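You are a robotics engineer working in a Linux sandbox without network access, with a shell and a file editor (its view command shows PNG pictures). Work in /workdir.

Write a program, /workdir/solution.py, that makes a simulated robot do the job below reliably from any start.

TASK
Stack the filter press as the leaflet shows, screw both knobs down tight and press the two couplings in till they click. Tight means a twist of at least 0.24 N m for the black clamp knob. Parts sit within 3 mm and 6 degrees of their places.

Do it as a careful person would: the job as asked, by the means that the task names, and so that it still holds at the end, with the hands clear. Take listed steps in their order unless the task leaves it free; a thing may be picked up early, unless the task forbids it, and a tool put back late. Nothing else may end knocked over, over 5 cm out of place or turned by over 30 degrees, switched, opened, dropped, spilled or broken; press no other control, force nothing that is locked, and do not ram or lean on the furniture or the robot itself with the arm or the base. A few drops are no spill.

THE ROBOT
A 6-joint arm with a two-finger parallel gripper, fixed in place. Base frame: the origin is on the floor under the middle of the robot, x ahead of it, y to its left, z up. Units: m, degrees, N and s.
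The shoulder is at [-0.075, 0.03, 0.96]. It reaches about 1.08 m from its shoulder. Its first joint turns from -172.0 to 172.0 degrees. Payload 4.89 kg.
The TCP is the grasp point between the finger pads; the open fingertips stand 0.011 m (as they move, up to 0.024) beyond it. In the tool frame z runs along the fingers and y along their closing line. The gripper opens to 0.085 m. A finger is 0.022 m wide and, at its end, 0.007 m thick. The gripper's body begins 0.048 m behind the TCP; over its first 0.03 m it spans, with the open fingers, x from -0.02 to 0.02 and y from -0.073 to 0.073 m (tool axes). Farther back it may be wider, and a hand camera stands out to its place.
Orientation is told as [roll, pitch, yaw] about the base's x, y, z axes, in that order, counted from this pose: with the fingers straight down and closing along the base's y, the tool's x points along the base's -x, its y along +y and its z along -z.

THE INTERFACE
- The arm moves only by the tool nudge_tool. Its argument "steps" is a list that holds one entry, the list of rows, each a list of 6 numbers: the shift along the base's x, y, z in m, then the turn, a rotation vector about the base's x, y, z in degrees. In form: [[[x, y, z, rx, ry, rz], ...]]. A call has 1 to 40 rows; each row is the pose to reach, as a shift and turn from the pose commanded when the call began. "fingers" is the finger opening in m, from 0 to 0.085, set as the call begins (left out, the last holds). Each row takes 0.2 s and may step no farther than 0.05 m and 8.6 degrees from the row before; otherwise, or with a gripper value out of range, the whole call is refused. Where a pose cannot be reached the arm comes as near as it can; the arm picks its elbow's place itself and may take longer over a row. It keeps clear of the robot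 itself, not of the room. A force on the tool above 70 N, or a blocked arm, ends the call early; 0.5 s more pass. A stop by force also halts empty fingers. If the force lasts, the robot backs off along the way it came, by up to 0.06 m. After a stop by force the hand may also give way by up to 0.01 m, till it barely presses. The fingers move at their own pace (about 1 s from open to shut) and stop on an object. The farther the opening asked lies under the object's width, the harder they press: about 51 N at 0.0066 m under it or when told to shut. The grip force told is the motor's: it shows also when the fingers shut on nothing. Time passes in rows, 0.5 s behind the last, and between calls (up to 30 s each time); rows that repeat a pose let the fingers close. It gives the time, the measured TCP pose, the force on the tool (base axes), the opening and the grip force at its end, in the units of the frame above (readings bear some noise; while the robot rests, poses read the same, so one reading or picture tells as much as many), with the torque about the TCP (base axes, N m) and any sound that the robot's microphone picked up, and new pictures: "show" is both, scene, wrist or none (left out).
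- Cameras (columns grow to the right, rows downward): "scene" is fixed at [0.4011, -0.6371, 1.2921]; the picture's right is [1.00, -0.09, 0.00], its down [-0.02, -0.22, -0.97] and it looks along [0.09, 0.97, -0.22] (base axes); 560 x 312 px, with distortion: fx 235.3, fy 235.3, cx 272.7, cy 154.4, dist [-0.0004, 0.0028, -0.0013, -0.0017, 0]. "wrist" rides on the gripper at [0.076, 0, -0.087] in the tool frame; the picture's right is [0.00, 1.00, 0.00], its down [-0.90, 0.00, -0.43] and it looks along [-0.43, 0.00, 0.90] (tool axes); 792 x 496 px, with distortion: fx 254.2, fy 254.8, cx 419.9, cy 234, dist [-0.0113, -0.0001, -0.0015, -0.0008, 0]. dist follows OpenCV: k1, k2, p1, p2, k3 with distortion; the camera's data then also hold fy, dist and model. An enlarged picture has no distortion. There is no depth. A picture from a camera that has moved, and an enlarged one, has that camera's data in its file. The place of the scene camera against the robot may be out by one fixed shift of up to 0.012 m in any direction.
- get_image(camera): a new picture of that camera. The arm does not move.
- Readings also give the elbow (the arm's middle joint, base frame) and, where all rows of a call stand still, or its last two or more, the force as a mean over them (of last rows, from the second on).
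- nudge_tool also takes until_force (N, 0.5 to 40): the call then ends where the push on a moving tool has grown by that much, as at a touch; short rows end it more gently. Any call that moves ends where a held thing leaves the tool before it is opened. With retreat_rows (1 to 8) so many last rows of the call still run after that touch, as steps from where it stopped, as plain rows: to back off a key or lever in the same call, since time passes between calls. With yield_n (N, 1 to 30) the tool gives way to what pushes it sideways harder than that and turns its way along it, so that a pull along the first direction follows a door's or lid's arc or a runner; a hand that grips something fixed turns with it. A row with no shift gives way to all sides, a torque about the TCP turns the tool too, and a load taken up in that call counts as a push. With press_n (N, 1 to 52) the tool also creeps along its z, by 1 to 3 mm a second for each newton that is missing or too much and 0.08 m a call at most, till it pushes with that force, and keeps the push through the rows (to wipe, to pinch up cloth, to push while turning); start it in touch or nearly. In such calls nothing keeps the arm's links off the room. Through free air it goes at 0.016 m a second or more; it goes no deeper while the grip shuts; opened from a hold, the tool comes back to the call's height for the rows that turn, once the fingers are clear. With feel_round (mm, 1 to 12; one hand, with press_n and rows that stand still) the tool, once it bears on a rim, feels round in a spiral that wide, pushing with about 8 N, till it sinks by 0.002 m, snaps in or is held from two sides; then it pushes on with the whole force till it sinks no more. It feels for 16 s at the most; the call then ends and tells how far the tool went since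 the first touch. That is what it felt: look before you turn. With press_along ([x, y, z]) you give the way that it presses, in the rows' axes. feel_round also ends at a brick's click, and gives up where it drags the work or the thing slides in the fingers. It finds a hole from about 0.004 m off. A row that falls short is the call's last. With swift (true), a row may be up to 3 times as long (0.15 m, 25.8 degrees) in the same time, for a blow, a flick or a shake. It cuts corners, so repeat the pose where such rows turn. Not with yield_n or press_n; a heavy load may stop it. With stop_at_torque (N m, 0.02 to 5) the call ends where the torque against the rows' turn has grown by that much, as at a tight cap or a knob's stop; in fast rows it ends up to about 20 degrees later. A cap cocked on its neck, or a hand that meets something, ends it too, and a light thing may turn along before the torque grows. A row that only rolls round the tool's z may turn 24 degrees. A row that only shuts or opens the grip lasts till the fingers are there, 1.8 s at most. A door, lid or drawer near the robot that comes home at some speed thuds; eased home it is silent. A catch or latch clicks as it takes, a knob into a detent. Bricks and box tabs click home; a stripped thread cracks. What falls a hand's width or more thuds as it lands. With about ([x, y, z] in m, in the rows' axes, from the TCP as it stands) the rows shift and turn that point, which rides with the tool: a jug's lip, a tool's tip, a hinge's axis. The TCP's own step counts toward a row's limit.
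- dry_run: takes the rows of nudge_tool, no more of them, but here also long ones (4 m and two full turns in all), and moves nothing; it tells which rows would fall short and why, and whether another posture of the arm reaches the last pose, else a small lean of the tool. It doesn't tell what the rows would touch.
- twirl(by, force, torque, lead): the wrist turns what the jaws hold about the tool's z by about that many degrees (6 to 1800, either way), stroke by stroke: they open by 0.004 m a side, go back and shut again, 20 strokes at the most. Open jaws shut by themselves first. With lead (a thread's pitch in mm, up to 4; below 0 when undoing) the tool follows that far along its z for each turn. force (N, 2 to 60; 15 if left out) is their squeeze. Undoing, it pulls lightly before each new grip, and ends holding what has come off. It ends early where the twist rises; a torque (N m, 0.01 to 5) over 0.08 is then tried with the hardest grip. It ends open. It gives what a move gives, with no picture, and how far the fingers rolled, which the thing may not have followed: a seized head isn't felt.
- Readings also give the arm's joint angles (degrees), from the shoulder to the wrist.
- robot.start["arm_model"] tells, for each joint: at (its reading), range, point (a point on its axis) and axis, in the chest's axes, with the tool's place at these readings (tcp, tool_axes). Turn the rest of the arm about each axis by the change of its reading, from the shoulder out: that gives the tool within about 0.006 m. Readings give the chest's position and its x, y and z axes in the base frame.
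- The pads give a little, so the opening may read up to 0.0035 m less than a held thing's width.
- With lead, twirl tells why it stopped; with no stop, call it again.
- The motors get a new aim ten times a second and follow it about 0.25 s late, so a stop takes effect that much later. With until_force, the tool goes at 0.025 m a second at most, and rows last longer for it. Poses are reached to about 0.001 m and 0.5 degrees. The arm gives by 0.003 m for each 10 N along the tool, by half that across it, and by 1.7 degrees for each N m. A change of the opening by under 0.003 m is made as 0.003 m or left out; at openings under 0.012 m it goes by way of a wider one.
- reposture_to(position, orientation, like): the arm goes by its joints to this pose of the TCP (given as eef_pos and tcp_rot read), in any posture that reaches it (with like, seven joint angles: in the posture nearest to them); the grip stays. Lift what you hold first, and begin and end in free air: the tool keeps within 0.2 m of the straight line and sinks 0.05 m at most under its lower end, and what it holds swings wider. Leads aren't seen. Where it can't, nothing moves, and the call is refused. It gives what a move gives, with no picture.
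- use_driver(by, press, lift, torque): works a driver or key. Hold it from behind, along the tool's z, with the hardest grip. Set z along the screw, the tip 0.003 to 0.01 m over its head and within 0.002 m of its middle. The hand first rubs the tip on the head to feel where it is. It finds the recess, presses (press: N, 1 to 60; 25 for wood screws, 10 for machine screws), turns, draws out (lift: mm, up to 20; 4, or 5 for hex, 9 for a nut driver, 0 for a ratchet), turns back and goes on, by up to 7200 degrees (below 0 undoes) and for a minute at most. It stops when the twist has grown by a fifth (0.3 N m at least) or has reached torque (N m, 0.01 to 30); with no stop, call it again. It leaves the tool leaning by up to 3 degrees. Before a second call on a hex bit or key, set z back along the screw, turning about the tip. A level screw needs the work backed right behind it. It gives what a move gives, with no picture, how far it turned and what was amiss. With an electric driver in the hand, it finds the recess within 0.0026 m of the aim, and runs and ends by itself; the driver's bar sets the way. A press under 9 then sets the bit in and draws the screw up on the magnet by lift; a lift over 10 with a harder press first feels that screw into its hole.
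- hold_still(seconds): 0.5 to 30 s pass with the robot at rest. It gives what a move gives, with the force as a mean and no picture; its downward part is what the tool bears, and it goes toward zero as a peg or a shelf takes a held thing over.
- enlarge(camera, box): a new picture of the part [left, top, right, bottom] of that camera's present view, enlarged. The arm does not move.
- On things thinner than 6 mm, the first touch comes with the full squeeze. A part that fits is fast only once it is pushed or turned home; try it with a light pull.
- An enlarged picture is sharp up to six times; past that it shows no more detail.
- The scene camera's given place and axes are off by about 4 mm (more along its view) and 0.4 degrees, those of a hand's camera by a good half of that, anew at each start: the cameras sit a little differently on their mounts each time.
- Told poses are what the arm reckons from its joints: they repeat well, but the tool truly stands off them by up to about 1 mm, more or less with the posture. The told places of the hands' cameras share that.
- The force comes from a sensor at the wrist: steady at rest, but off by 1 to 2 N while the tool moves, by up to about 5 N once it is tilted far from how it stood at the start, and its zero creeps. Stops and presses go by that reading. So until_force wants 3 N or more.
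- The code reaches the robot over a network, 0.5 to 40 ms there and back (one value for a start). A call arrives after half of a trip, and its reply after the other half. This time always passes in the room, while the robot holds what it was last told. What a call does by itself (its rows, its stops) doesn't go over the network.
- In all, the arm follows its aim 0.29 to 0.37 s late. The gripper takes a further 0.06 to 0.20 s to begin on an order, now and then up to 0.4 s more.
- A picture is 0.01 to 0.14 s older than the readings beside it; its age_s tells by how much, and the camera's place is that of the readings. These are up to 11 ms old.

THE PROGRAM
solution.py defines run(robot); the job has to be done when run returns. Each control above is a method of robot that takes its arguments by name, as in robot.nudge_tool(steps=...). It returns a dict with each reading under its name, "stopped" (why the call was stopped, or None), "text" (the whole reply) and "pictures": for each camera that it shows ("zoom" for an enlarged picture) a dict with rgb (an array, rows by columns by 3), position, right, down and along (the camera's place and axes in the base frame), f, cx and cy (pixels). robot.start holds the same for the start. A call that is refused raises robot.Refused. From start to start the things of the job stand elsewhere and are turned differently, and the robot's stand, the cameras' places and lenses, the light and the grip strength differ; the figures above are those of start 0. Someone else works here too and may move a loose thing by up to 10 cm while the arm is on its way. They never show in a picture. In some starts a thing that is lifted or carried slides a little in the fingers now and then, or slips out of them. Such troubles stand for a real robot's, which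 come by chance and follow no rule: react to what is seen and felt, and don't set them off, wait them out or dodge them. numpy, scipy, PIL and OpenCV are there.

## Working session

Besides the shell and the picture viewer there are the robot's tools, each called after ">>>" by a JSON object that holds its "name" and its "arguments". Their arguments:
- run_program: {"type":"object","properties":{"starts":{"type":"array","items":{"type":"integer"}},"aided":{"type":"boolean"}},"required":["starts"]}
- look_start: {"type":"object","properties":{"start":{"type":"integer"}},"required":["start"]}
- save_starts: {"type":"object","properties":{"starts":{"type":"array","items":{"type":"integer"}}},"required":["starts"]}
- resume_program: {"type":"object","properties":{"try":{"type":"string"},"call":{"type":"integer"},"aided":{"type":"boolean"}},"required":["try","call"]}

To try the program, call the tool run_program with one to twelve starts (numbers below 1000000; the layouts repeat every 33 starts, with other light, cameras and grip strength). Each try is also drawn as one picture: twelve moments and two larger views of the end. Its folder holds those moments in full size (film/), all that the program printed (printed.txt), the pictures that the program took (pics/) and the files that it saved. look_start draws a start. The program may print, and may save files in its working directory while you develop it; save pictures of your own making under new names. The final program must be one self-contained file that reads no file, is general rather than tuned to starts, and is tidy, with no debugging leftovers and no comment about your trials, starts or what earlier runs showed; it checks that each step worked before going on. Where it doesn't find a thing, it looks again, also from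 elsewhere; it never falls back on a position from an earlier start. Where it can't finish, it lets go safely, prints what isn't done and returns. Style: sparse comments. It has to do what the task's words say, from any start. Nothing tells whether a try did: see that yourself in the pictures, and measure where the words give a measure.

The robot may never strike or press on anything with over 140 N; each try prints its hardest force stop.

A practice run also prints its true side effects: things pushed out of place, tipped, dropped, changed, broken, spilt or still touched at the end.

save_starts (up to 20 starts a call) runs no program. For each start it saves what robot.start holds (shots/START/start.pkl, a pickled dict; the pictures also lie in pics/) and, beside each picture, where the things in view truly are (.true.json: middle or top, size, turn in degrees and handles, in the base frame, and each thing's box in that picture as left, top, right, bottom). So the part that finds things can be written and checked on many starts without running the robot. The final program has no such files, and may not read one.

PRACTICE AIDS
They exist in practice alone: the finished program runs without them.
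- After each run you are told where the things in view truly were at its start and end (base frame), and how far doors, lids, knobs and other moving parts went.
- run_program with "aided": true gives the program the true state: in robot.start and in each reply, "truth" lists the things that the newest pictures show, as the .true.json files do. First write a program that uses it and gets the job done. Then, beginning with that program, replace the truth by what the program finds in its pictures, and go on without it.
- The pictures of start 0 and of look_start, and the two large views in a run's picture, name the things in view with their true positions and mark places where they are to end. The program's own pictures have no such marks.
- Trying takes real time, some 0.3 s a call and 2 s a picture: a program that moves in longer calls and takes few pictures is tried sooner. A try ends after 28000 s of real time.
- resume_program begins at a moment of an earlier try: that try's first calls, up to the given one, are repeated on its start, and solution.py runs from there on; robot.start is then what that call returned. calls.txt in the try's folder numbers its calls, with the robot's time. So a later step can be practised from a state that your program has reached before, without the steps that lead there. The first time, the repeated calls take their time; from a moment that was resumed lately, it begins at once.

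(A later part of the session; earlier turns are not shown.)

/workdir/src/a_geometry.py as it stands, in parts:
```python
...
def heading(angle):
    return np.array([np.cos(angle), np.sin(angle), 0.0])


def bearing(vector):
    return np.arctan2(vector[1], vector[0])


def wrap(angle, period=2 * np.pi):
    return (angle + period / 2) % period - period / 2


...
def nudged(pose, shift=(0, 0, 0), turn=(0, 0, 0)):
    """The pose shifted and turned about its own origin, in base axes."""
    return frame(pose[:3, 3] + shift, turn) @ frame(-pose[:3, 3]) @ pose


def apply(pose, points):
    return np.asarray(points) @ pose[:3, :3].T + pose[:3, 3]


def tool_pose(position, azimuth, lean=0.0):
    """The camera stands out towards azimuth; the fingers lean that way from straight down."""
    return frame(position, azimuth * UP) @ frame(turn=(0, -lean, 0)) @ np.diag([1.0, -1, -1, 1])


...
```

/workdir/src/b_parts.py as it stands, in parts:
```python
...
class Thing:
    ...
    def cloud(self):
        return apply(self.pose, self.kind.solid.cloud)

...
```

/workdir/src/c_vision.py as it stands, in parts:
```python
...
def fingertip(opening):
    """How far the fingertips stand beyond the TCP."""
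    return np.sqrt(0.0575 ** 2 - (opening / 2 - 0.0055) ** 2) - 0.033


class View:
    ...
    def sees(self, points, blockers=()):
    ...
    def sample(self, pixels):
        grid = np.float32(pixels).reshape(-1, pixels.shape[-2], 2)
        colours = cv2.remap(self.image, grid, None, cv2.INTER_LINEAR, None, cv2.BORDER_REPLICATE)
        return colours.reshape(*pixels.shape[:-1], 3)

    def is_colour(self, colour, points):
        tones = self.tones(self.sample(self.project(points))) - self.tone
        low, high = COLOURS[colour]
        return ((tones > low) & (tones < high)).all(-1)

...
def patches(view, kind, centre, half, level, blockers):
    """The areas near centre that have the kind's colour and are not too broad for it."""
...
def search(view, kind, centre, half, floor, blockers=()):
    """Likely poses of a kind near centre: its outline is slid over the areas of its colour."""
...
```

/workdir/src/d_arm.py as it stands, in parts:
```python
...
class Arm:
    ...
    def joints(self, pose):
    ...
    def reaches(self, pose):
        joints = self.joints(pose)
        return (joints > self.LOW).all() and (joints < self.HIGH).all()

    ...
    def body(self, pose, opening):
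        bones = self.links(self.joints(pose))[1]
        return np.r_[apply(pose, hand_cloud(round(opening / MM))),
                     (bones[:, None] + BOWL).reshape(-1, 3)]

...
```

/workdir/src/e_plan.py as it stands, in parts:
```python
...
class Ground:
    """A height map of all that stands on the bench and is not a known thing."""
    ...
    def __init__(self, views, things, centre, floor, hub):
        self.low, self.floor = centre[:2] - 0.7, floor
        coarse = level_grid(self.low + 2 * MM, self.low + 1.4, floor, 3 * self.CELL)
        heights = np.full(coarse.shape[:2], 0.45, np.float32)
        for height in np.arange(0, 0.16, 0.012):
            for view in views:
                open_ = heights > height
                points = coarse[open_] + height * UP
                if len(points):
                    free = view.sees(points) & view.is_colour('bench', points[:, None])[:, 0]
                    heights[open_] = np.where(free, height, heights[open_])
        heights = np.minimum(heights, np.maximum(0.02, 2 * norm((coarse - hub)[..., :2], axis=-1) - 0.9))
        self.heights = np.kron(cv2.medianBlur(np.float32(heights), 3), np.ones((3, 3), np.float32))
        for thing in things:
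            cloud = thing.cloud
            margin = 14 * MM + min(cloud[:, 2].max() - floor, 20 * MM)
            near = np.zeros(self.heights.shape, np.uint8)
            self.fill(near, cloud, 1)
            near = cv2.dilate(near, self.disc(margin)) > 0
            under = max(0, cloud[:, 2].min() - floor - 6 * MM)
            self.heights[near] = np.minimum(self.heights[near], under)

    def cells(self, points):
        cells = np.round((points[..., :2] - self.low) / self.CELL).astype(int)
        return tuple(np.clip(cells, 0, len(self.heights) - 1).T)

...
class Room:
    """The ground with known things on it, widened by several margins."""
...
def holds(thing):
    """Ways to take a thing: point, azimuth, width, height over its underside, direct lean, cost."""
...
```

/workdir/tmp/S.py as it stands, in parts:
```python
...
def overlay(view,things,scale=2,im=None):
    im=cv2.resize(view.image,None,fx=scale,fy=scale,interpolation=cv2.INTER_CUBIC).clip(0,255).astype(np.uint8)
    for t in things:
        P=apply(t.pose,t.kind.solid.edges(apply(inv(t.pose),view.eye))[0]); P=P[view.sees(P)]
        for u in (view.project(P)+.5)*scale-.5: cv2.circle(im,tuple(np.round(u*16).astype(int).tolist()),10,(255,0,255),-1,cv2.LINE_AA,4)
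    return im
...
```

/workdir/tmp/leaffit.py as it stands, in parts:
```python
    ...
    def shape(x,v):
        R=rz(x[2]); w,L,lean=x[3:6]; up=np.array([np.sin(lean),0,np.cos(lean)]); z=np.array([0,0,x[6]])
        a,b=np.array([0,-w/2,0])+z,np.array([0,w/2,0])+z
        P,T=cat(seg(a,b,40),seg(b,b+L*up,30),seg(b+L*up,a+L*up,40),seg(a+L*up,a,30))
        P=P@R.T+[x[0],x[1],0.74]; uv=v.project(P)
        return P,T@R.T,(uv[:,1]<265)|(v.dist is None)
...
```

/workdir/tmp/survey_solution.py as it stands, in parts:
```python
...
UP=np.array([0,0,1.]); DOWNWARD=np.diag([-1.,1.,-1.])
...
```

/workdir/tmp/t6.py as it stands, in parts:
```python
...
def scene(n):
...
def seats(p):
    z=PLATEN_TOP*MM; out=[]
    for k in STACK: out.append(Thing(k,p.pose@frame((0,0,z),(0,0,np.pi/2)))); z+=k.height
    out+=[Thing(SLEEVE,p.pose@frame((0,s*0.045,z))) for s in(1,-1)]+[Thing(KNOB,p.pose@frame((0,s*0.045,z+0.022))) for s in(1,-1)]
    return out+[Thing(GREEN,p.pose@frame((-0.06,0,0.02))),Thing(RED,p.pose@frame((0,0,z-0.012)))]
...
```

```bash
cd /workdir; cat tmp/S.py tmp/data.py tmp/t6.py
```

```text
import glob,sys,time,pickle
exec(compile(''.join(open(f).read() for f in sorted(glob.glob('/workdir/src/*.py'))),'SRC','exec'))
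from data import *
np.set_printoptions(precision=4,suppress=True,linewidth=170)
NAMES={'blue drain plate':BLUE,'yellow spacer frame':YELLOW,'white filter pad':WHITE_PAD,'black filter pad':BLACK_PAD,'brown filter pad':BROWN_PAD,'steel head plate':HEAD,'white sleeve':SLEEVE,'black clamp knob':KNOB,'red inlet coupling':RED,'green outlet coupling':GREEN}
def toolof(p,rot):
    T=frame(p); T[:3,:3]=Rotation.from_euler('xyz',rot,degrees=True).as_matrix()@np.diag([-1.,1,-1]); return T
def viewof(o,k): return View(o[k][0],toolof(o[k][2],o[k][3]),0.085,frame())
def overlay(view,things,scale=2,im=None):
    im=cv2.resize(view.image,None,fx=scale,fy=scale,interpolation=cv2.INTER_CUBIC).clip(0,255).astype(np.uint8)
    for t in things:
        P=apply(t.pose,t.kind.solid.edges(apply(inv(t.pose),view.eye))[0]); P=P[view.sees(P)]
        for u in (view.project(P)+.5)*scale-.5: cv2.circle(im,tuple(np.round(u*16).astype(int).tolist()),10,(255,0,255),-1,cv2.LINE_AA,4)
    return im
MOUNTS=pickle.load(open('/workdir/tmp/mounts.pkl','rb'))
def cview(o,k,n): v=viewof(o,k); v.remount(MOUNTS[n]); return v
import pickle,glob,re,numpy as np
FS={int(re.search(r'start(\d+)',f)[1]):f for f in glob.glob('/workdir/runs/01[3-6]_start*/survey.pkl')}
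def load(n): return pickle.load(open(FS[n],'rb'))
KEYS=['over','s0','s1','s2','s3','s4','s5','leaf']
def truth(o):
    out=[]
    for k in KEYS:
        for t in o[k][1]:
            if 'centre' in t and not any(u['name']==t['name'] and np.linalg.norm(np.subtract(u['centre'],t['centre']))<0.003 for u in out): out.append(t)
    return out
import sys,os; sys.path.insert(0,'tmp')
from S import *
class R: pass
def scene(n):
    o=load(n); r=R(); r.start=o['start']; arm=Arm(r); vs=[cview(o,k,n) for k in ['s0','s1','s2','s3','s4','s5']]
    f=f'tmp/scene{n}.pkl'
    if not os.path.exists(f):
        T=[t for t in truth(o) if t['name'] in NAMES]
        p=recognise(PRESS,1,vs,np.mean([t['centre'] for t in T],0),0.2,0.74,lifts=(0,))[0]
        L=recognise(LEAFLET,1,vs,apply(p.pose,[0.2,0,0]),0.3,0.74,[p],lifts=(0,))[0]
        th=[p,L]+[t for kind in dict.fromkeys(RECIPE) for t in recognise(kind,RECIPE.count(kind),vs,p.middle,0.55,0.74,[p,L])]
        pickle.dump([(t.kind.name,t.pose,t.quality) for t in th],open(f,'wb'))
    K={k.name:k for k in RECIPE+[PRESS,LEAFLET]}
    return arm,vs,[Thing(K[a],b,c) for a,b,c in pickle.load(open(f,'rb'))]
def seats(p):
    z=PLATEN_TOP*MM; out=[]
    for k in STACK: out.append(Thing(k,p.pose@frame((0,0,z),(0,0,np.pi/2)))); z+=k.height
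    out+=[Thing(SLEEVE,p.pose@frame((0,s*0.045,z))) for s in(1,-1)]+[Thing(KNOB,p.pose@frame((0,s*0.045,z+0.022))) for s in(1,-1)]
    return out+[Thing(GREEN,p.pose@frame((-0.06,0,0.02))),Thing(RED,p.pose@frame((0,0,z-0.012)))]
if __name__=='__main__':
  for n in map(int,sys.argv[1:]):
    t0=time.time(); arm,vs,th=scene(n); p,L,*parts=th; t1=time.time()
    g=Ground(vs,[p]+parts,p.middle,0.74,arm.hub); S=seats(p); line=''; t2=time.time()
    if n<4: cv2.imwrite(f'tmp/h{n}.png',cv2.applyColorMap(np.uint8(np.clip(np.sqrt(Room(g,th).heights/0.3),0,1)*255),cv2.COLORMAP_TURBO)[::-1,::-1])
    over=tool_pose(p.middle+0.19*UP,bearing(p.pose[:,0])+np.pi/2)
    for i,kind in enumerate(RECIPE):
        opts=[]
        for t in parts:
            if t.kind is kind:
                room=Room(g,[p,L]+S[:i]+[u for u in parts if u is not t]); gr=plan_grasp(arm,room,t)
                if gr: opts.append((gr.cost,t,gr,room))
        if not opts: line+=f' [NO {kind.name}]'; parts.remove([t for t in parts if t.kind is kind][0]); continue
        _,t,gr,room=min(opts,key=lambda o:o[0]); parts.remove(t); hover=nudged(gr.pose,0.04*UP)
        try:
            plan_route(arm,room,over,hover,gr.opening,np.zeros((0,3)))
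            cl=room.clearance(arm.body(gr.pose,gr.opening))
            if not gr.direct or cl<0.005: line+=f" {kind.name.split()[0]}({np.degrees(np.arccos(-gr.pose[2,2]))*np.sign(gr.pose[2,0]):.0f},w{gr.width*1e3:.0f},c{cl*1e3:.0f}"+(')' if gr.direct else '')
            if not gr.direct:
                grip=inv(gr.pose)@t.pose; q=plan_rest(arm,room,kind,grip,gr.opening,hover)
                st=plan_route(arm,room,hover,nudged(q@inv(grip),0.04*UP),gr.width,apply(grip,kind.solid.cloud)); line+=f",d{norm(q[:3,3]-t.pose[:3,3])*100:.0f},z{max(s[2,3] for s in st)*100-74:.0f})"
        except Trouble as e: line+=f' [{kind.name}: {e}]'
    print(n,len(th),'%.2f'%min(t.quality for t in th),line,'t %.0f %.0f %.0f'%(t1-t0,t2-t1,time.time()-t2),flush=True)
```

```bash
cd /workdir; python3 - <<'E'
import re
s=open('src/c_vision.py').read()
s=s.replace("""        grid = np.float32(pixels).reshape(-1, pixels.shape[-2], 2)
        colours = cv2.remap(self.image, grid, None, cv2.INTER_LINEAR, None, cv2.BORDER_REPLICATE)
        return colours.reshape(*pixels.shape[:-1], 3)
""","""        count = pixels.size // 2
        grid = np.resize(np.float32(pixels), (count // 256 + 1, 256, 2))
        colours = cv2.remap(self.image, grid, None, cv2.INTER_LINEAR, None, cv2.BORDER_REPLICATE)
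        return colours.reshape(-1, 3)[:count].reshape(*pixels.shape[:-1], 3)
""")
open('src/c_vision.py','w').write(s)
s=open('src/e_plan.py').read()
s=s.replace("""                if len(points):
                    free = view.sees(points) & view.is_colour('bench', points[:, None])[:, 0]
                    heights[open_] = np.where(free, height, heights[open_])
""","""                free = view.sees(points) & view.is_colour('bench', points)
                heights[open_] = np.where(free, height, heights[open_])
""")
open('src/e_plan.py','w').write(s)
E
export OMP_NUM_THREADS=1; (timeout 500 python3 tmp/t6.py 1 2 5 > tmp/o1 2>&1 &  timeout 500 python3 tmp/t6.py 3 11 14 > tmp/o2 2>&1; wait); cat tmp/o1 tmp/o2
```

```text
1 18 0.68  sleeve(38,w18,c8,d8,z7) sleeve(-16,w18,c4,d10,z40) [NO knob] green(45,w17,c4) red(-8,w17,c14,d3,z13) t 0 1 3
2 18 0.76  knob(-8,w35,c4,d19,z40) green(0,w17,c14,d2,z7) t 17 1 3
5 18 0.70  black(-16,w69,c14,d33,z7) blue(-24,w56,c14,d23,z6) head(16,w56,c14,d3,z6) sleeve(52,w18,c14,d31,z10) [NO sleeve] green(-8,w17,c14,d2,z7) red(-8,w46,c14,d7,z6) t 20 1 3
3 18 0.73  blue(31,w69,c14,d16,z6) yellow(31,w56,c14,d24,z6) [NO red coupling] t 0 1 2
11 18 0.60  blue(0,w56,c2) sleeve(-16,w18,c14,d22,z7) [NO sleeve] [NO knob] t 24 1 3
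14 18 0.74  yellow(-16,w69,c14,d16,z6) [NO yellow frame] sleeve(-24,w18,c8,d18,z7) knob(-16,w35,c14,d18,z7) t 22 1 2
```

```bash
cd /workdir; python3 tmp/mt.py 2 1400 tmp/h1.png tmp/h2.png tmp/h3.png 2>&1 | tail -3; cat tmp/mt.py tmp/topmap.py
```

```text
import sys,cv2,numpy as np,glob
# usage: mt.py cols width files...
cols,w=int(sys.argv[1]),int(sys.argv[2]); fs=sys.argv[3:]
h=int(w*0.626); ims=[]
for f in fs:
    a=cv2.imread(f); a=cv2.resize(a,(w,h),interpolation=cv2.INTER_AREA if a.shape[1]>w else cv2.INTER_CUBIC); cv2.putText(a,f.split('/')[-1][:-4],(4,14),0,0.45,(0,255,255),1); ims.append(a)
while len(ims)%cols: ims.append(ims[0]*0)
cv2.imwrite('/workdir/tmp/m.png',np.vstack([np.hstack(ims[i:i+cols]) for i in range(0,len(ims),cols)]))
import sys; sys.path.insert(0,'tmp')
from data import *; from core import *
def top(n,res=0.0025):
    o=load(n); T=truth(o)
    w=[t for t in T if 'white filter' in t['name']][0]; f=np.radians(w['yaw']+90)
    c=np.r_[w['centre'][:2],0]+0.177*np.array([-np.sin(f),np.cos(f),0])
    a,b=np.meshgrid(np.arange(0.62,-0.68,-res),np.arange(0.5,-0.5,-res))
    P=c+np.stack([b,a,0*a],-1)@rz(f).T+[0,0,0.742]
    best=np.full(a.shape,1e9); im=np.zeros(a.shape+(3,),np.uint8)
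    for k in ['over','s0','s1','s2','s3','s4','s5']:
        v=View(o[k][0]); uv=v.project(P); d=(P-v.p)@v.R
        ok=(d[...,2]>0)&(uv[...,0]>0)&(uv[...,0]<791)&(uv[...,1]>0)&(uv[...,1]<265)&(np.abs(d[...,0]/d[...,2])<1.8)&(np.abs(d[...,1]/d[...,2])<1.2)
        cost=np.where(ok,np.linalg.norm(P-v.p,axis=-1),1e9); m=cost<best
        im[m]=v.sample(uv)[m]; best=np.minimum(best,cost)
    r=np.hypot(P[...,0]-0.06,P[...,1])
    for R in (0.5,0.92,1.05): im[np.abs(r-R)<res*.5]=(255,0,0)
    az=np.arctan2(c[1],c[0]-0.06)
    q=(np.array([0.06,0,0])-c)@rz(f)
    for t in np.linspace(0.3,1,60):
        x=q*(1-t); im[int((0.5-x[0])/res)%400,int((0.62-x[1])/res)%520]=(255,0,0)
    return cv2.putText(im,str(n),(5,30),0,1,(255,0,0),2)
ns=list(map(int,sys.argv[1:])); t=[top(n) for n in ns]
while len(t)%3: t.append(t[0]*0)
cv2.imwrite('tmp/m.png',np.vstack([np.hstack(t[i:i+3]) for i in range(0,len(t),3)])[...,::-1])
```

View /workdir/tmp/m.png

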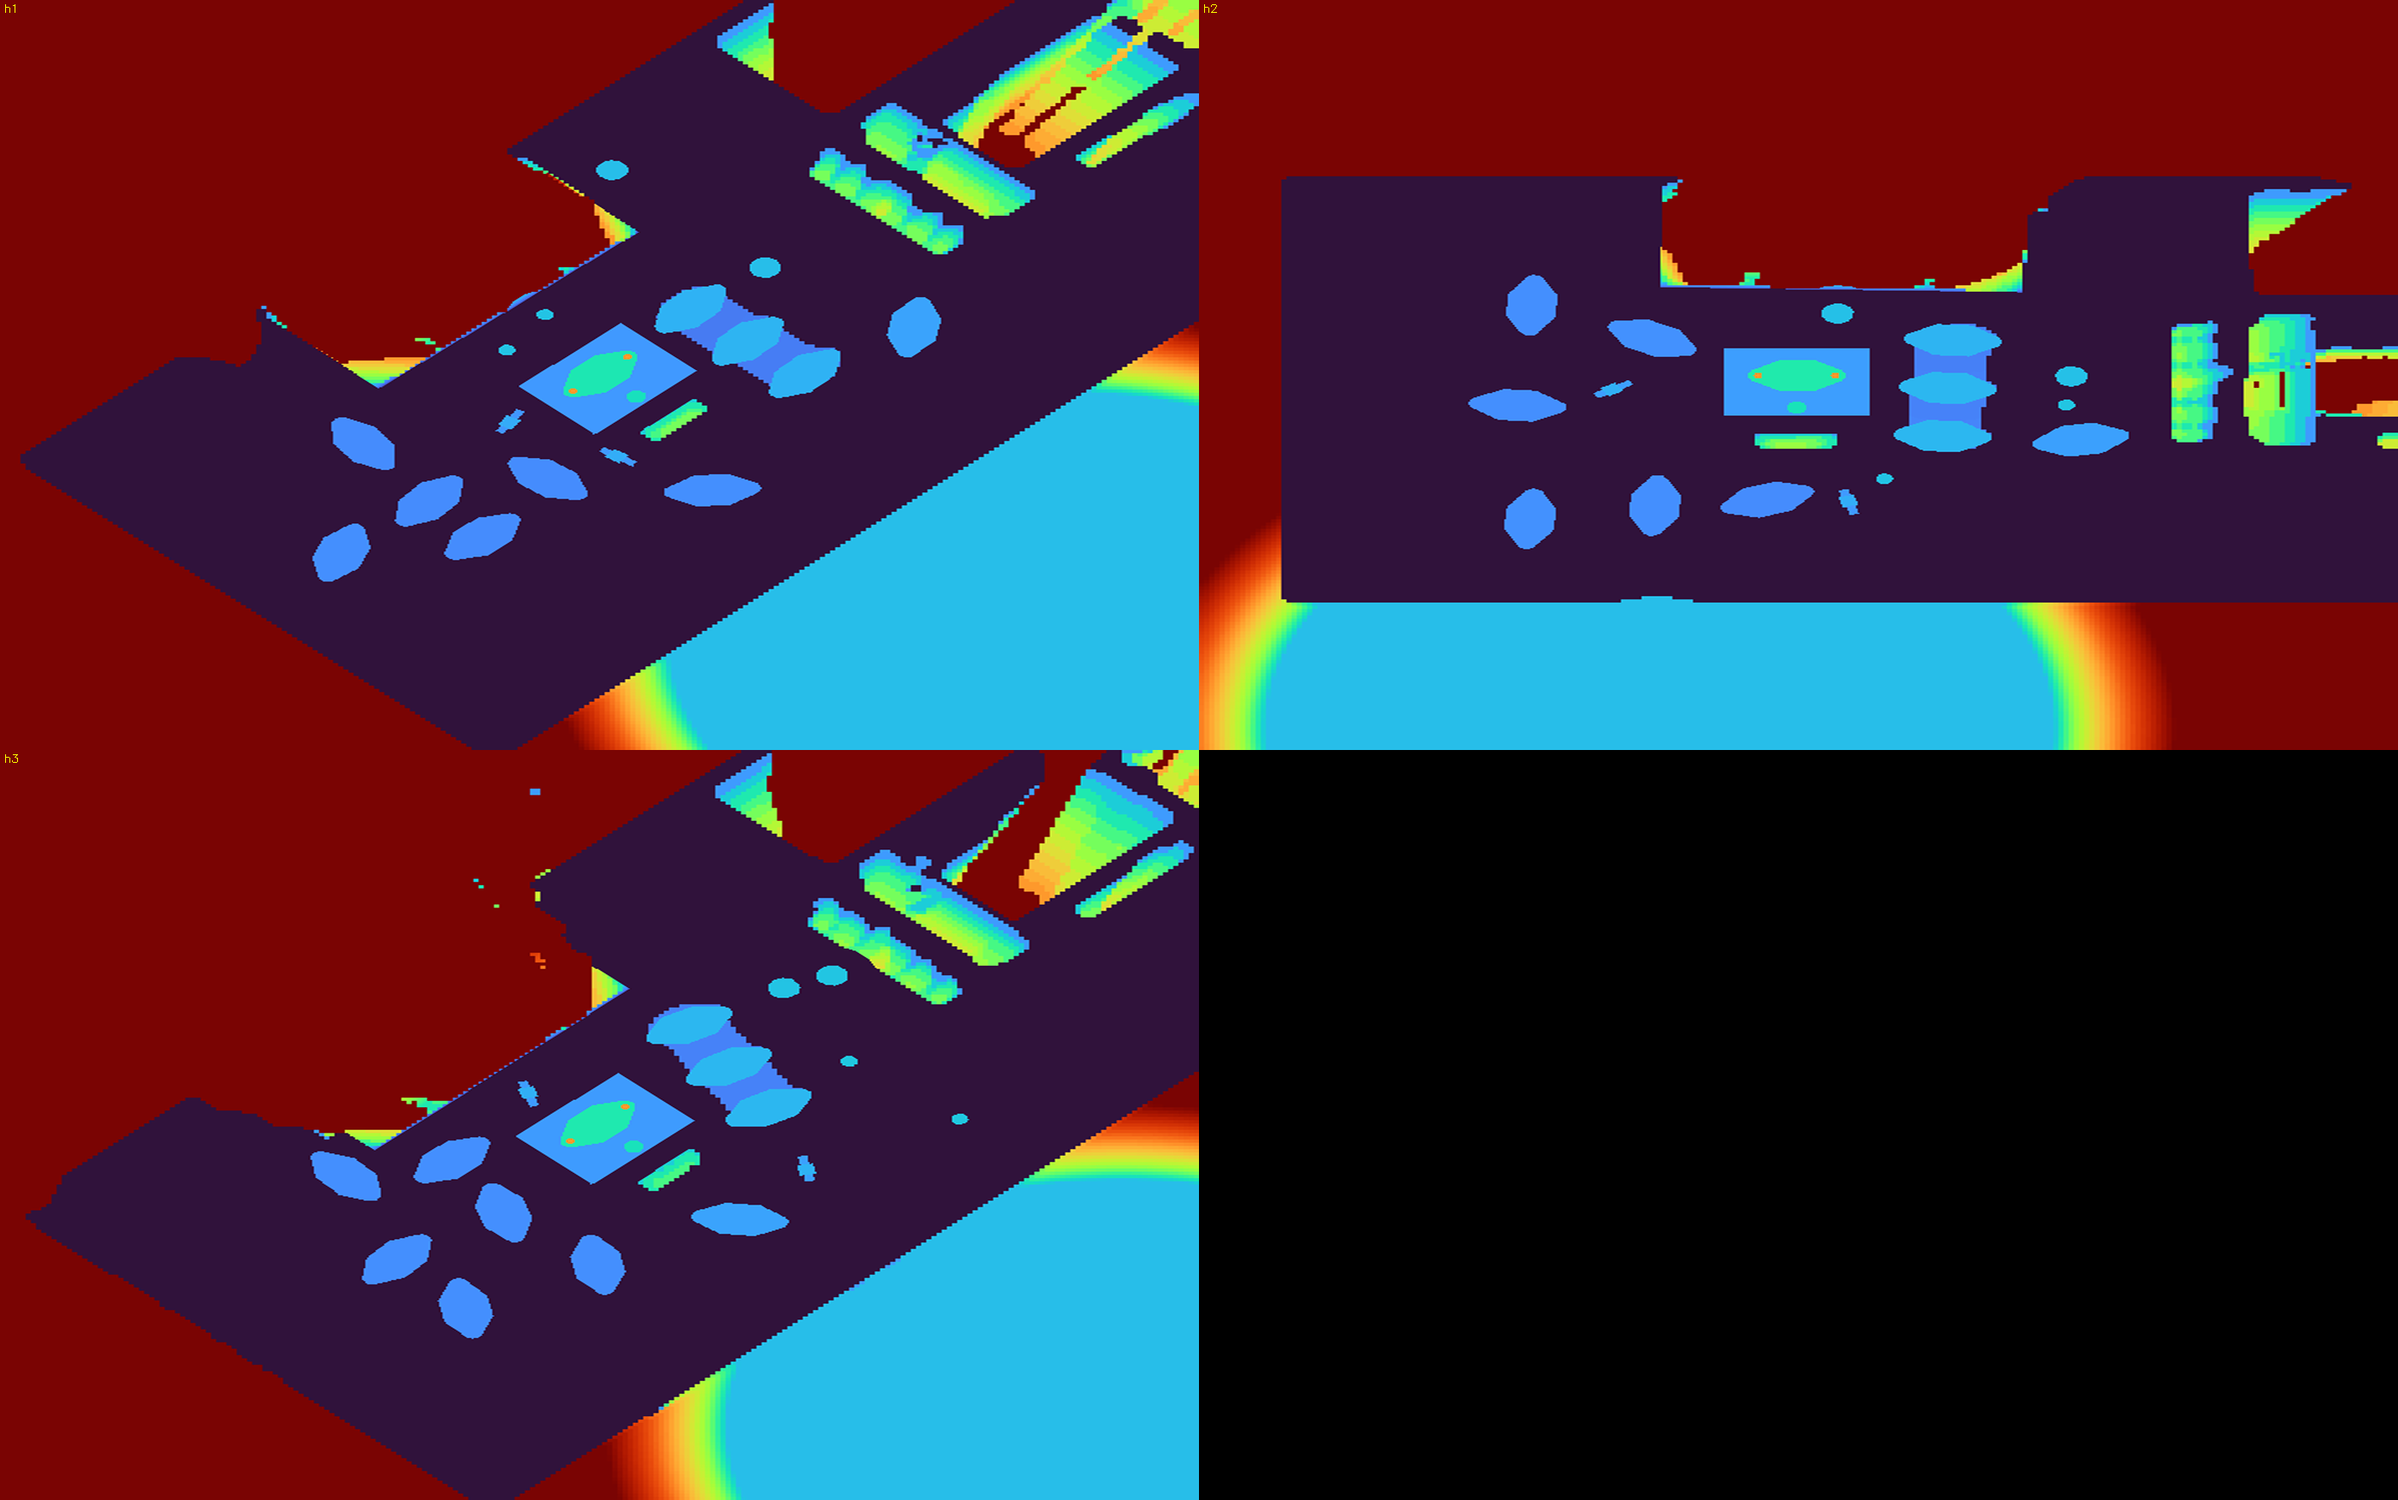

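```bash
cd /workdir; sed -i 's/g=Ground(vs,\[p\]+parts,/g=Ground(vs,th,/' tmp/t6.py; export OMP_NUM_THREADS=1; (timeout 560 python3 tmp/t6.py $(seq 1 16) > tmp/o1 2>&1 &  timeout 560 python3 tmp/t6.py $(seq 17 32) > tmp/o2 2>&1; wait); cat tmp/o1 tmp/o2
```

```text
1 18 0.68  [NO knob] green(45,w17,c4) red(-8,w17,c14,d3,z13) t 0 1 2
2 18 0.76  green(0,w17,c14,d1,z7) t 0 1 2
3 18 0.73  blue(-8,w56,c14,d16,z12) yellow(31,w56,c14,d24,z6) [NO red coupling] t 0 1 2
4 18 0.74  yellow(-16,w56,c14,d19,z6) knob(-8,w35,c14,d16,z7) green(0,w17,c14,d3,z7) red(0,w17,c14,d2,z7) t 21 1 2
5 18 0.70  black(-16,w56,c14,d33,z13) blue(-24,w56,c14,d23,z6) head(16,w56,c14,d3,z6) sleeve(38,w18,c14,d31,z10) sleeve(31,w18,c8,d19,z10) green(-8,w17,c14,d2,z7) red(-8,w46,c14,d7,z6) t 0 1 2
6 18 0.71  blue(8,w56,c2,d19,z12) yellow(-24,w56,c14,d20,z6) sleeve(-24,w18,c8,d20,z7) knob(38,w35,c14,d26,z10) t 24 1 2
7 18 0.77  blue(0,w56,c4) head(-8,w69,c14,d12,z6) green(0,w17,c14,d5,z7) t 16 1 2
8 18 0.69  yellow(-16,w69,c14,d16,z6) green(0,w17,c14,d1,z7) red(0,w17,c14,d2,z7) t 20 1 2
9 18 0.71  yellow(-16,w56,c14,d18,z6) knob(38,w35,c14,d28,z7) green(0,w17,c14,d1,z7) t 18 1 2
10 18 0.64  yellow(-24,w69,c14,d19,z6) knob(0,w35,c4) green(0,w17,c14,d3,z7) red(0,w17,c14,d3,z7) t 22 1 2
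11 18 0.60  blue(0,w56,c2) sleeve(-16,w18,c14,d22,z7) [NO sleeve] [NO knob] t 0 1 2
12 18 0.73  sleeve(-8,w18,c14,d19,z7) knob(-16,w35,c8,d20,z7) red(0,w17,c8,d13,z13) t 22 1 2
13 18 0.73  blue(0,w56,c2) yellow(-8,w56,c14,d23,z6) green(0,w17,c14,d3,z7) t 22 1 2
14 18 0.74  yellow(-16,w69,c14,d16,z6) [NO yellow frame] sleeve(-24,w18,c8,d18,z7) knob(-16,w35,c14,d18,z7) t 0 1 2
15 18 0.75  green(-8,w46,c14,d4,z6) red(38,w17,c8,d3,z10) t 17 1 2
16 18 0.75  sleeve(-16,w18,c14,d26,z7) sleeve(31,w18,c14,d29,z8) knob(-8,w35,c14,d15,z7) red(0,w17,c14,d1,z7) t 20 1 2
17 18 0.70  yellow(-24,w56,c14,d22,z6) red(16,w17,c4,d15,z10) t 22 1 2
18 18 0.74  blue(0,w56,c4) yellow(0,w36,c14,d12,z6) knob(-16,w35,c14,d20,z7) green(0,w17,c8,d10,z13) t 19 1 2
19 18 0.64  black(-16,w56,c8,d30,z10) yellow(-8,w56,c14,d17,z6) head(24,w56,c14,d10,z6) sleeve(45,w18,c14,d30,z10) knob(-16,w35,c14,d18,z7) green(0,w17,c14,d2,z7) red(-16,w17,c4,d4,z7) t 22 1 3
20 18 0.72  yellow(-24,w36,c14,d25,z7) knob(-16,w35,c14,d19,z7) green(0,w17,c14,d4,z7) t 19 1 2
21 18 0.70  yellow(0,w56,c2) yellow(31,w56,c14,d24,z6) knob(-24,w35,c14,d24,z7) t 21 1 2
22 18 0.68  brown(0,w56,c4) yellow(-8,w56,c14,d14,z6) knob(-16,w35,c14,d18,z7) green(0,w17,c14,d3,z7) t 23 1 2
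23 18 0.80  yellow(38,w69,c14,d20,z6) head(52,w69,c4,d4,z6) knob(0,w35,c4) t 19 1 2
24 18 0.75  blue(0,w56,c4) yellow(-16,w56,c8,d17,z12) knob(-16,w35,c14,d18,z7) knob(-16,w35,c14,d22,z7) green(0,w17,c14,d3,z7) t 19 1 2
25 18 0.76  black(0,w56,c4) knob(-16,w35,c14,d18,z7) red(0,w17,c14,d9,z7) t 21 1 2
26 18 0.78  yellow(31,w56,c14,d18,z6) sleeve(38,w18,c14,d26,z7) green(0,w17,c14,d12,z7) red(0,w17,c14,d1,z7) t 18 1 2
27 18 0.73  [NO blue plate] yellow(-8,w56,c14,d16,z6) knob(52,w35,c14,d27,z10) t 20 1 2
28 18 0.74  sleeve(-8,w18,c14,d17,z7) red(24,w17,c2,d21,z7) t 22 1 2
29 18 0.65  yellow(-24,w36,c14,d21,z7) knob(-8,w35,c14,d16,z7) red(45,w17,c4) t 24 1 2
30 18 0.73  sleeve(-24,w18,c14,d22,z7) green(0,w17,c14,d2,z7) t 20 1 2
31 18 0.65  yellow(-16,w56,c14,d17,z6) knob(-24,w35,c14,d24,z7) [NO green coupling] red(-24,w46,c14,d19,z7) t 22 1 2
32 18 0.76  sleeve(0,w18,c4) knob(-24,w35,c14,d22,z7) red(45,w17,c4) t 23 1 2
```

```bash
cd /workdir; cat > tmp/t7.py <<'E'
import sys; sys.path.insert(0,'tmp')
from t6 import *
for n,kind in ((1,KNOB),(3,RED),(11,SLEEVE),(11,KNOB),(14,YELLOW),(27,BLUE),(31,GREEN)):
    arm,vs,th=scene(n); p,L,*parts=th; g=Ground(vs,th,p.middle,0.74,arm.hub); S=seats(p)
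    i=len(RECIPE)-1-RECIPE[::-1].index(kind)
    t=max([t for t in parts if t.kind is kind],key=lambda t:norm((t.middle-arm.hub)[:2]))
    rest=[u for u in parts if u is not t and RECIPE.index(u.kind)>i]
    room=Room(g,[p,L]+S[:i]+rest)
    loc=apply(inv(p.pose),t.middle)
    print(n,kind.name,'r %.3f'%norm((t.middle-arm.hub)[:2]),'in press frame',loc,'leaflet',apply(inv(p.pose),L.pose[:3,3]),'radial in press frame %.0f'%np.degrees(wrap(bearing(t.middle-arm.hub)-bearing(p.pose[:,0]))), 'axis %.0f'%np.degrees(wrap(bearing(t.pose[:,2 if kind.form=='coupling' else 0])-bearing(p.pose[:,0]))))
    underside=t.cloud[:,2].min(); out=[]
    for point, azimuth, width, height, direct_lean, cost in holds(t):
        tip=fingertip(width)
        for lean in np.arange(-60,75,4)*DEG:
            back = tip - 11 * MM * min(1, abs(np.tan(lean)))
            position = point - back * np.sin(lean) * heading(azimuth)
            position[2] = underside + height + tip * np.cos(lean) + 11 * MM * abs(np.sin(lean))
            pose = tool_pose(position, azimuth, lean)
            if arm.reaches(pose):
                B=arm.body(pose,width+0.008); c=g.cells(B); d=B[:,2]-room.layers[-1][c]; k=d.argmin()
                out.append((d[k],np.degrees(wrap(azimuth-bearing(p.pose[:,0]))),np.degrees(lean),width,arm.reaches(nudged(pose,0.05*UP)),apply(inv(p.pose),B[k]),apply(inv(pose),B[k]),np.degrees(arm.joints(pose))))
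    out.sort(key=lambda o:-o[0])
    for o in out[:4]: print('   gap %.3f az %.0f lean %.0f w %.3f up %s'%o[:5],o[5].round(3),o[6].round(3),o[7].round(0))
E
OMP_NUM_THREADS=1 python3 tmp/t7.py
```

```text
1 knob r 1.019 in press frame [ 0.2593 -0.278   0.0098] leaflet [ 0.1635 -0.0074  0.0036] radial in press frame -14 axis -7
   gap 0.011 az 38 lean 48 w 0.035 up True [ 0.272 -0.295  0.008] [-0.011  0.021  0.022] [ 13.  89.  10. 121.  46. 119.]
   gap 0.009 az -142 lean -48 w 0.035 up True [ 0.163 -0.376  0.007] [ 0.103 -0.018 -0.078] [ 13.  89.  10. 121.  46. -61.]
   gap -0.003 az 38 lean 52 w 0.035 up True [-0.017 -0.444  0.094] [-0.141 -0.038 -0.284] [ 13.  89.  14. 127.  42. 121.]
   gap -0.003 az -142 lean -52 w 0.035 up True [-0.017 -0.444  0.094] [ 0.141  0.038 -0.284] [ 13.  89.  14. 127.  42. -59.]
3 red coupling r 0.929 in press frame [0.0968 0.0176 0.0078] leaflet [0.1541 0.0074 0.0037] radial in press frame 3 axis 152
   gap 0.004 az -28 lean 4 w 0.017 up True [0.08  0.013 0.001] [-0.011  0.013  0.024] [  40.   77.   22.  102.   92. -156.]
   gap -0.024 az -28 lean 8 w 0.017 up True [0.022 0.032 0.099] [-0.057  0.022 -0.081] [  41.   73.   31.  111.   93. -156.]
   gap -0.051 az 62 lean 4 w 0.046 up False [0.021 0.029 0.072] [-0.021 -0.072 -0.05 ] [ 39.  80.  14.  96.  86. 112.]
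   gap -0.051 az -118 lean -4 w 0.046 up False [0.021 0.029 0.072] [ 0.021  0.072 -0.05 ] [ 39.  80.  14.  96.  86. -68.]
11 sleeve r 0.980 in press frame [ 0.2002 -0.2879  0.0109] leaflet [ 0.4482 -0.1813  0.0009] radial in press frame -18 axis -9
   gap 0.012 az 6 lean 16 w 0.018 up True [ 0.192 -0.302  0.008] [-0.011  0.013  0.024] [ 17.  80.  18. 111.  81. 147.]
   gap 0.012 az 141 lean -16 w 0.018 up True [ 0.201 -0.272  0.008] [0.011 0.013 0.024] [ 20.  80.  18. 113.  94.  14.]
   gap 0.012 az 156 lean -16 w 0.018 up True [ 0.197 -0.272  0.008] [0.011 0.013 0.024] [ 19.  78.  22. 116.  89.  -2.]
   gap 0.012 az 171 lean -16 w 0.018 up True [ 0.193 -0.274  0.008] [0.011 0.013 0.024] [ 18.  78.  22. 115.  85. -17.]
11 knob r 1.066 in press frame [ 0.254  -0.3899  0.0095] leaflet [ 0.4482 -0.1813  0.0009] radial in press frame -23 axis -7
   gap 0.010 az 158 lean -48 w 0.035 up True [ 0.121 -0.355  0.006] [ 0.103 -0.018 -0.078] [ 14.  88.  19. 155.  83.  -6.]
   gap -0.003 az 158 lean -52 w 0.035 up True [-0.037 -0.441  0.07 ] [ 0.117 -0.157 -0.214] [ 14.  88.  22. 162.  83.  -6.]
   gap -0.003 az 158 lean -44 w 0.035 up True [-0.024 -0.445  0.105] [ 0.112 -0.156 -0.212] [ 14.  89.  14. 147.  84.  -7.]
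   gap -0.023 az 158 lean -56 w 0.035 up True [-0.076 -0.433  0.037] [ 0.149 -0.164 -0.236] [ 13.  89.  23. 168.  82.  -5.]
14 yellow frame r 1.027 in press frame [0.163  0.3196 0.0051] leaflet [ 0.1339 -0.0442  0.004 ] radial in press frame 23 axis -66
   gap 0.005 az -156 lean -28 w 0.036 up True [0.163 0.302 0.003] [0.011 0.022 0.022] [ 57.  84.  17. 128.  85. -10.]
   gap 0.005 az 24 lean 28 w 0.036 up True [0.18  0.262 0.003] [-0.011  0.022  0.022] [ 57.  84.  17. 128.  85. 170.]
   gap 0.005 az -156 lean -28 w 0.036 up True [0.132 0.372 0.003] [0.011 0.022 0.022] [ 62.  83.  18. 129.  87.  -6.]
   gap 0.005 az -156 lean -32 w 0.036 up True [0.133 0.372 0.003] [0.011 0.022 0.022] [ 62.  80.  26. 138.  86.  -6.]
27 blue plate r 1.016 in press frame [0.187  0.3286 0.0046] leaflet [0.155  0.0157 0.0042] radial in press frame 18 axis 82
   gap -0.009 az 50 lean 32 w 0.069 up True [0.2   0.227 0.086] [-0.021  0.075 -0.089] [ 50.  83.  19. 126.  68. 139.]
   gap -0.009 az -130 lean -32 w 0.069 up True [0.2   0.227 0.086] [ 0.021 -0.075 -0.089] [ 50.  83.  19. 126.  68. -41.]
   gap -0.022 az 50 lean 36 w 0.069 up True [0.2   0.226 0.076] [-0.021  0.075 -0.082] [ 49.  81.  25. 133.  65. 140.]
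   gap -0.022 az -130 lean -36 w 0.069 up True [0.2   0.226 0.076] [ 0.021 -0.075 -0.083] [ 49.  81.  25. 133.  65. -40.]
31 green coupling r 0.865 in press frame [ 0.0843 -0.0276  0.008 ] leaflet [0.1459 0.0168 0.0043] radial in press frame 0 axis -29
   gap 0.004 az -29 lean -4 w 0.017 up True [ 0.088 -0.044  0.001] [0.011 0.013 0.024] [  36.   68.   38.  102.   89. -160.]
   gap -0.004 az 151 lean 12 w 0.017 up False [ 0.03  -0.018  0.119] [ 0.077 -0.018 -0.078] [35. 78. 16. 82. 86. 19.]
   gap -0.006 az -29 lean -8 w 0.017 up True [ 0.194 -0.068  0.09 ] [ 0.103 -0.018 -0.078] [  36.   72.   30.   94.   87. -161.]
   gap -0.009 az 151 lean 8 w 0.017 up True [ 0.028 -0.017  0.114] [ 0.07  -0.018 -0.078] [36. 72. 29. 93. 87. 19.]
```

```bash
cd /workdir; cat > tmp/t8.py <<'E'
import sys; sys.path.insert(0,'tmp')
from t6 import *
for n in range(1,33):
    arm,vs,th=scene(n); p,L,*parts=th
    print(n,apply(inv(p.pose),L.pose[:3,3]).round(3),'%.0f q%.2f'%(np.degrees(wrap(bearing(L.pose[:,1])-bearing(p.pose[:,1]))),L.quality),end=' | ')
arm,vs,th=scene(11); p,L,*parts=th
c=apply(p.pose,[0.2,0,0]); print()
for v in vs:
    print([(len(a),apply(inv(p.pose),a.mean(0)).round(2)) for a in patches(v,LEAFLET,c,0.3,0.743+0.006,[p])],[(round(float(t.quality),2),apply(inv(p.pose),t.pose[:3,3]).round(3)) for t in search(v,LEAFLET,c,0.3,0.74,[p])])
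ims=[overlay(v,[L,p],1) for v in vs]
cv2.imwrite('tmp/m.png',cv2.resize(np.vstack([np.hstack(ims[:3]),np.hstack(ims[3:])]),None,fx=.6,fy=.6,interpolation=cv2.INTER_AREA)[...,::-1])
E
OMP_NUM_THREADS=1 python3 tmp/t8.py
```

```text
1 [ 0.163 -0.007  0.004] -1 q0.97 | 2 [ 0.164 -0.051  0.003] -1 q1.00 | 3 [0.154 0.007 0.004] 1 q0.98 | 4 [ 0.14  -0.033  0.004] 4 q0.99 | 5 [0.142 0.008 0.004] -2 q0.97 | 6 [0.156 0.01  0.004] 0 q0.98 | 7 [ 0.159 -0.044  0.004] 2 q0.99 | 8 [ 0.14  -0.065  0.003] -4 q1.00 | 9 [0.161 0.017 0.004] -0 q0.99 | 10 [ 0.147 -0.032  0.005] -1 q0.92 | 11 [ 0.448 -0.181  0.001] -7 q0.60 | 12 [ 0.151 -0.022  0.004] 3 q1.00 | 13 [ 0.162 -0.036  0.004] -0 q0.97 | 14 [ 0.134 -0.044  0.004] -2 q0.96 | 15 [0.159 0.04  0.004] 0 q0.98 | 16 [0.146 0.037 0.004] 1 q1.00 | 17 [0.15  0.    0.005] 0 q1.00 | 18 [0.163 0.015 0.003] 0 q0.98 | 19 [ 0.151 -0.022  0.005] -5 q0.98 | 20 [ 0.156 -0.049  0.004] -3 q0.97 | 21 [0.141 0.01  0.004] 2 q0.93 | 22 [ 0.14  -0.006  0.004] -4 q0.99 | 23 [0.138 0.014 0.004] -5 q1.00 | 24 [0.135 0.046 0.004] -1 q0.99 | 25 [0.139 0.029 0.004] -6 q0.99 | 26 [ 0.155 -0.016  0.004] -1 q0.97 | 27 [0.155 0.016 0.004] 1 q1.00 | 28 [ 0.134 -0.011  0.004] 2 q0.98 | 29 [0.133 0.001 0.005] 3 q0.97 | 30 [0.13  0.012 0.005] -1 q1.00 | 31 [0.146 0.017 0.004] 1 q0.97 | 32 [ 0.132 -0.001  0.004] -3 q0.99 | 
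[(2554, array([0.23, 0.23, 0.01]))] []
[] []
[] []
[(15692, array([ 0.31, -0.01,  0.01]))] [(0.86, array([0.158, 0.066, 0.001])), (0.77, array([ 0.284, -0.268,  0.001])), (0.47, array([0.267, 0.046, 0.001])), (0.38, array([ 0.336, -0.207,  0.001])), (0.37, array([ 0.341, -0.108,  0.001])), (0.36, array([ 0.45 , -0.172,  0.001]))]
[(16727, array([0.33, 0.03, 0.01]))] [(0.86, array([0.158, 0.07 , 0.001])), (0.53, array([0.26 , 0.122, 0.001])), (0.46, array([ 0.418, -0.042,  0.001]))]
[(13349, array([0.31, 0.05, 0.01]))] [(0.79, array([0.158, 0.065, 0.001])), (0.48, array([0.418, 0.226, 0.001])), (0.47, array([0.277, 0.095, 0.001])), (0.38, array([0.534, 0.119, 0.001])), (0.24, array([ 0.425, -0.143,  0.001]))]
```

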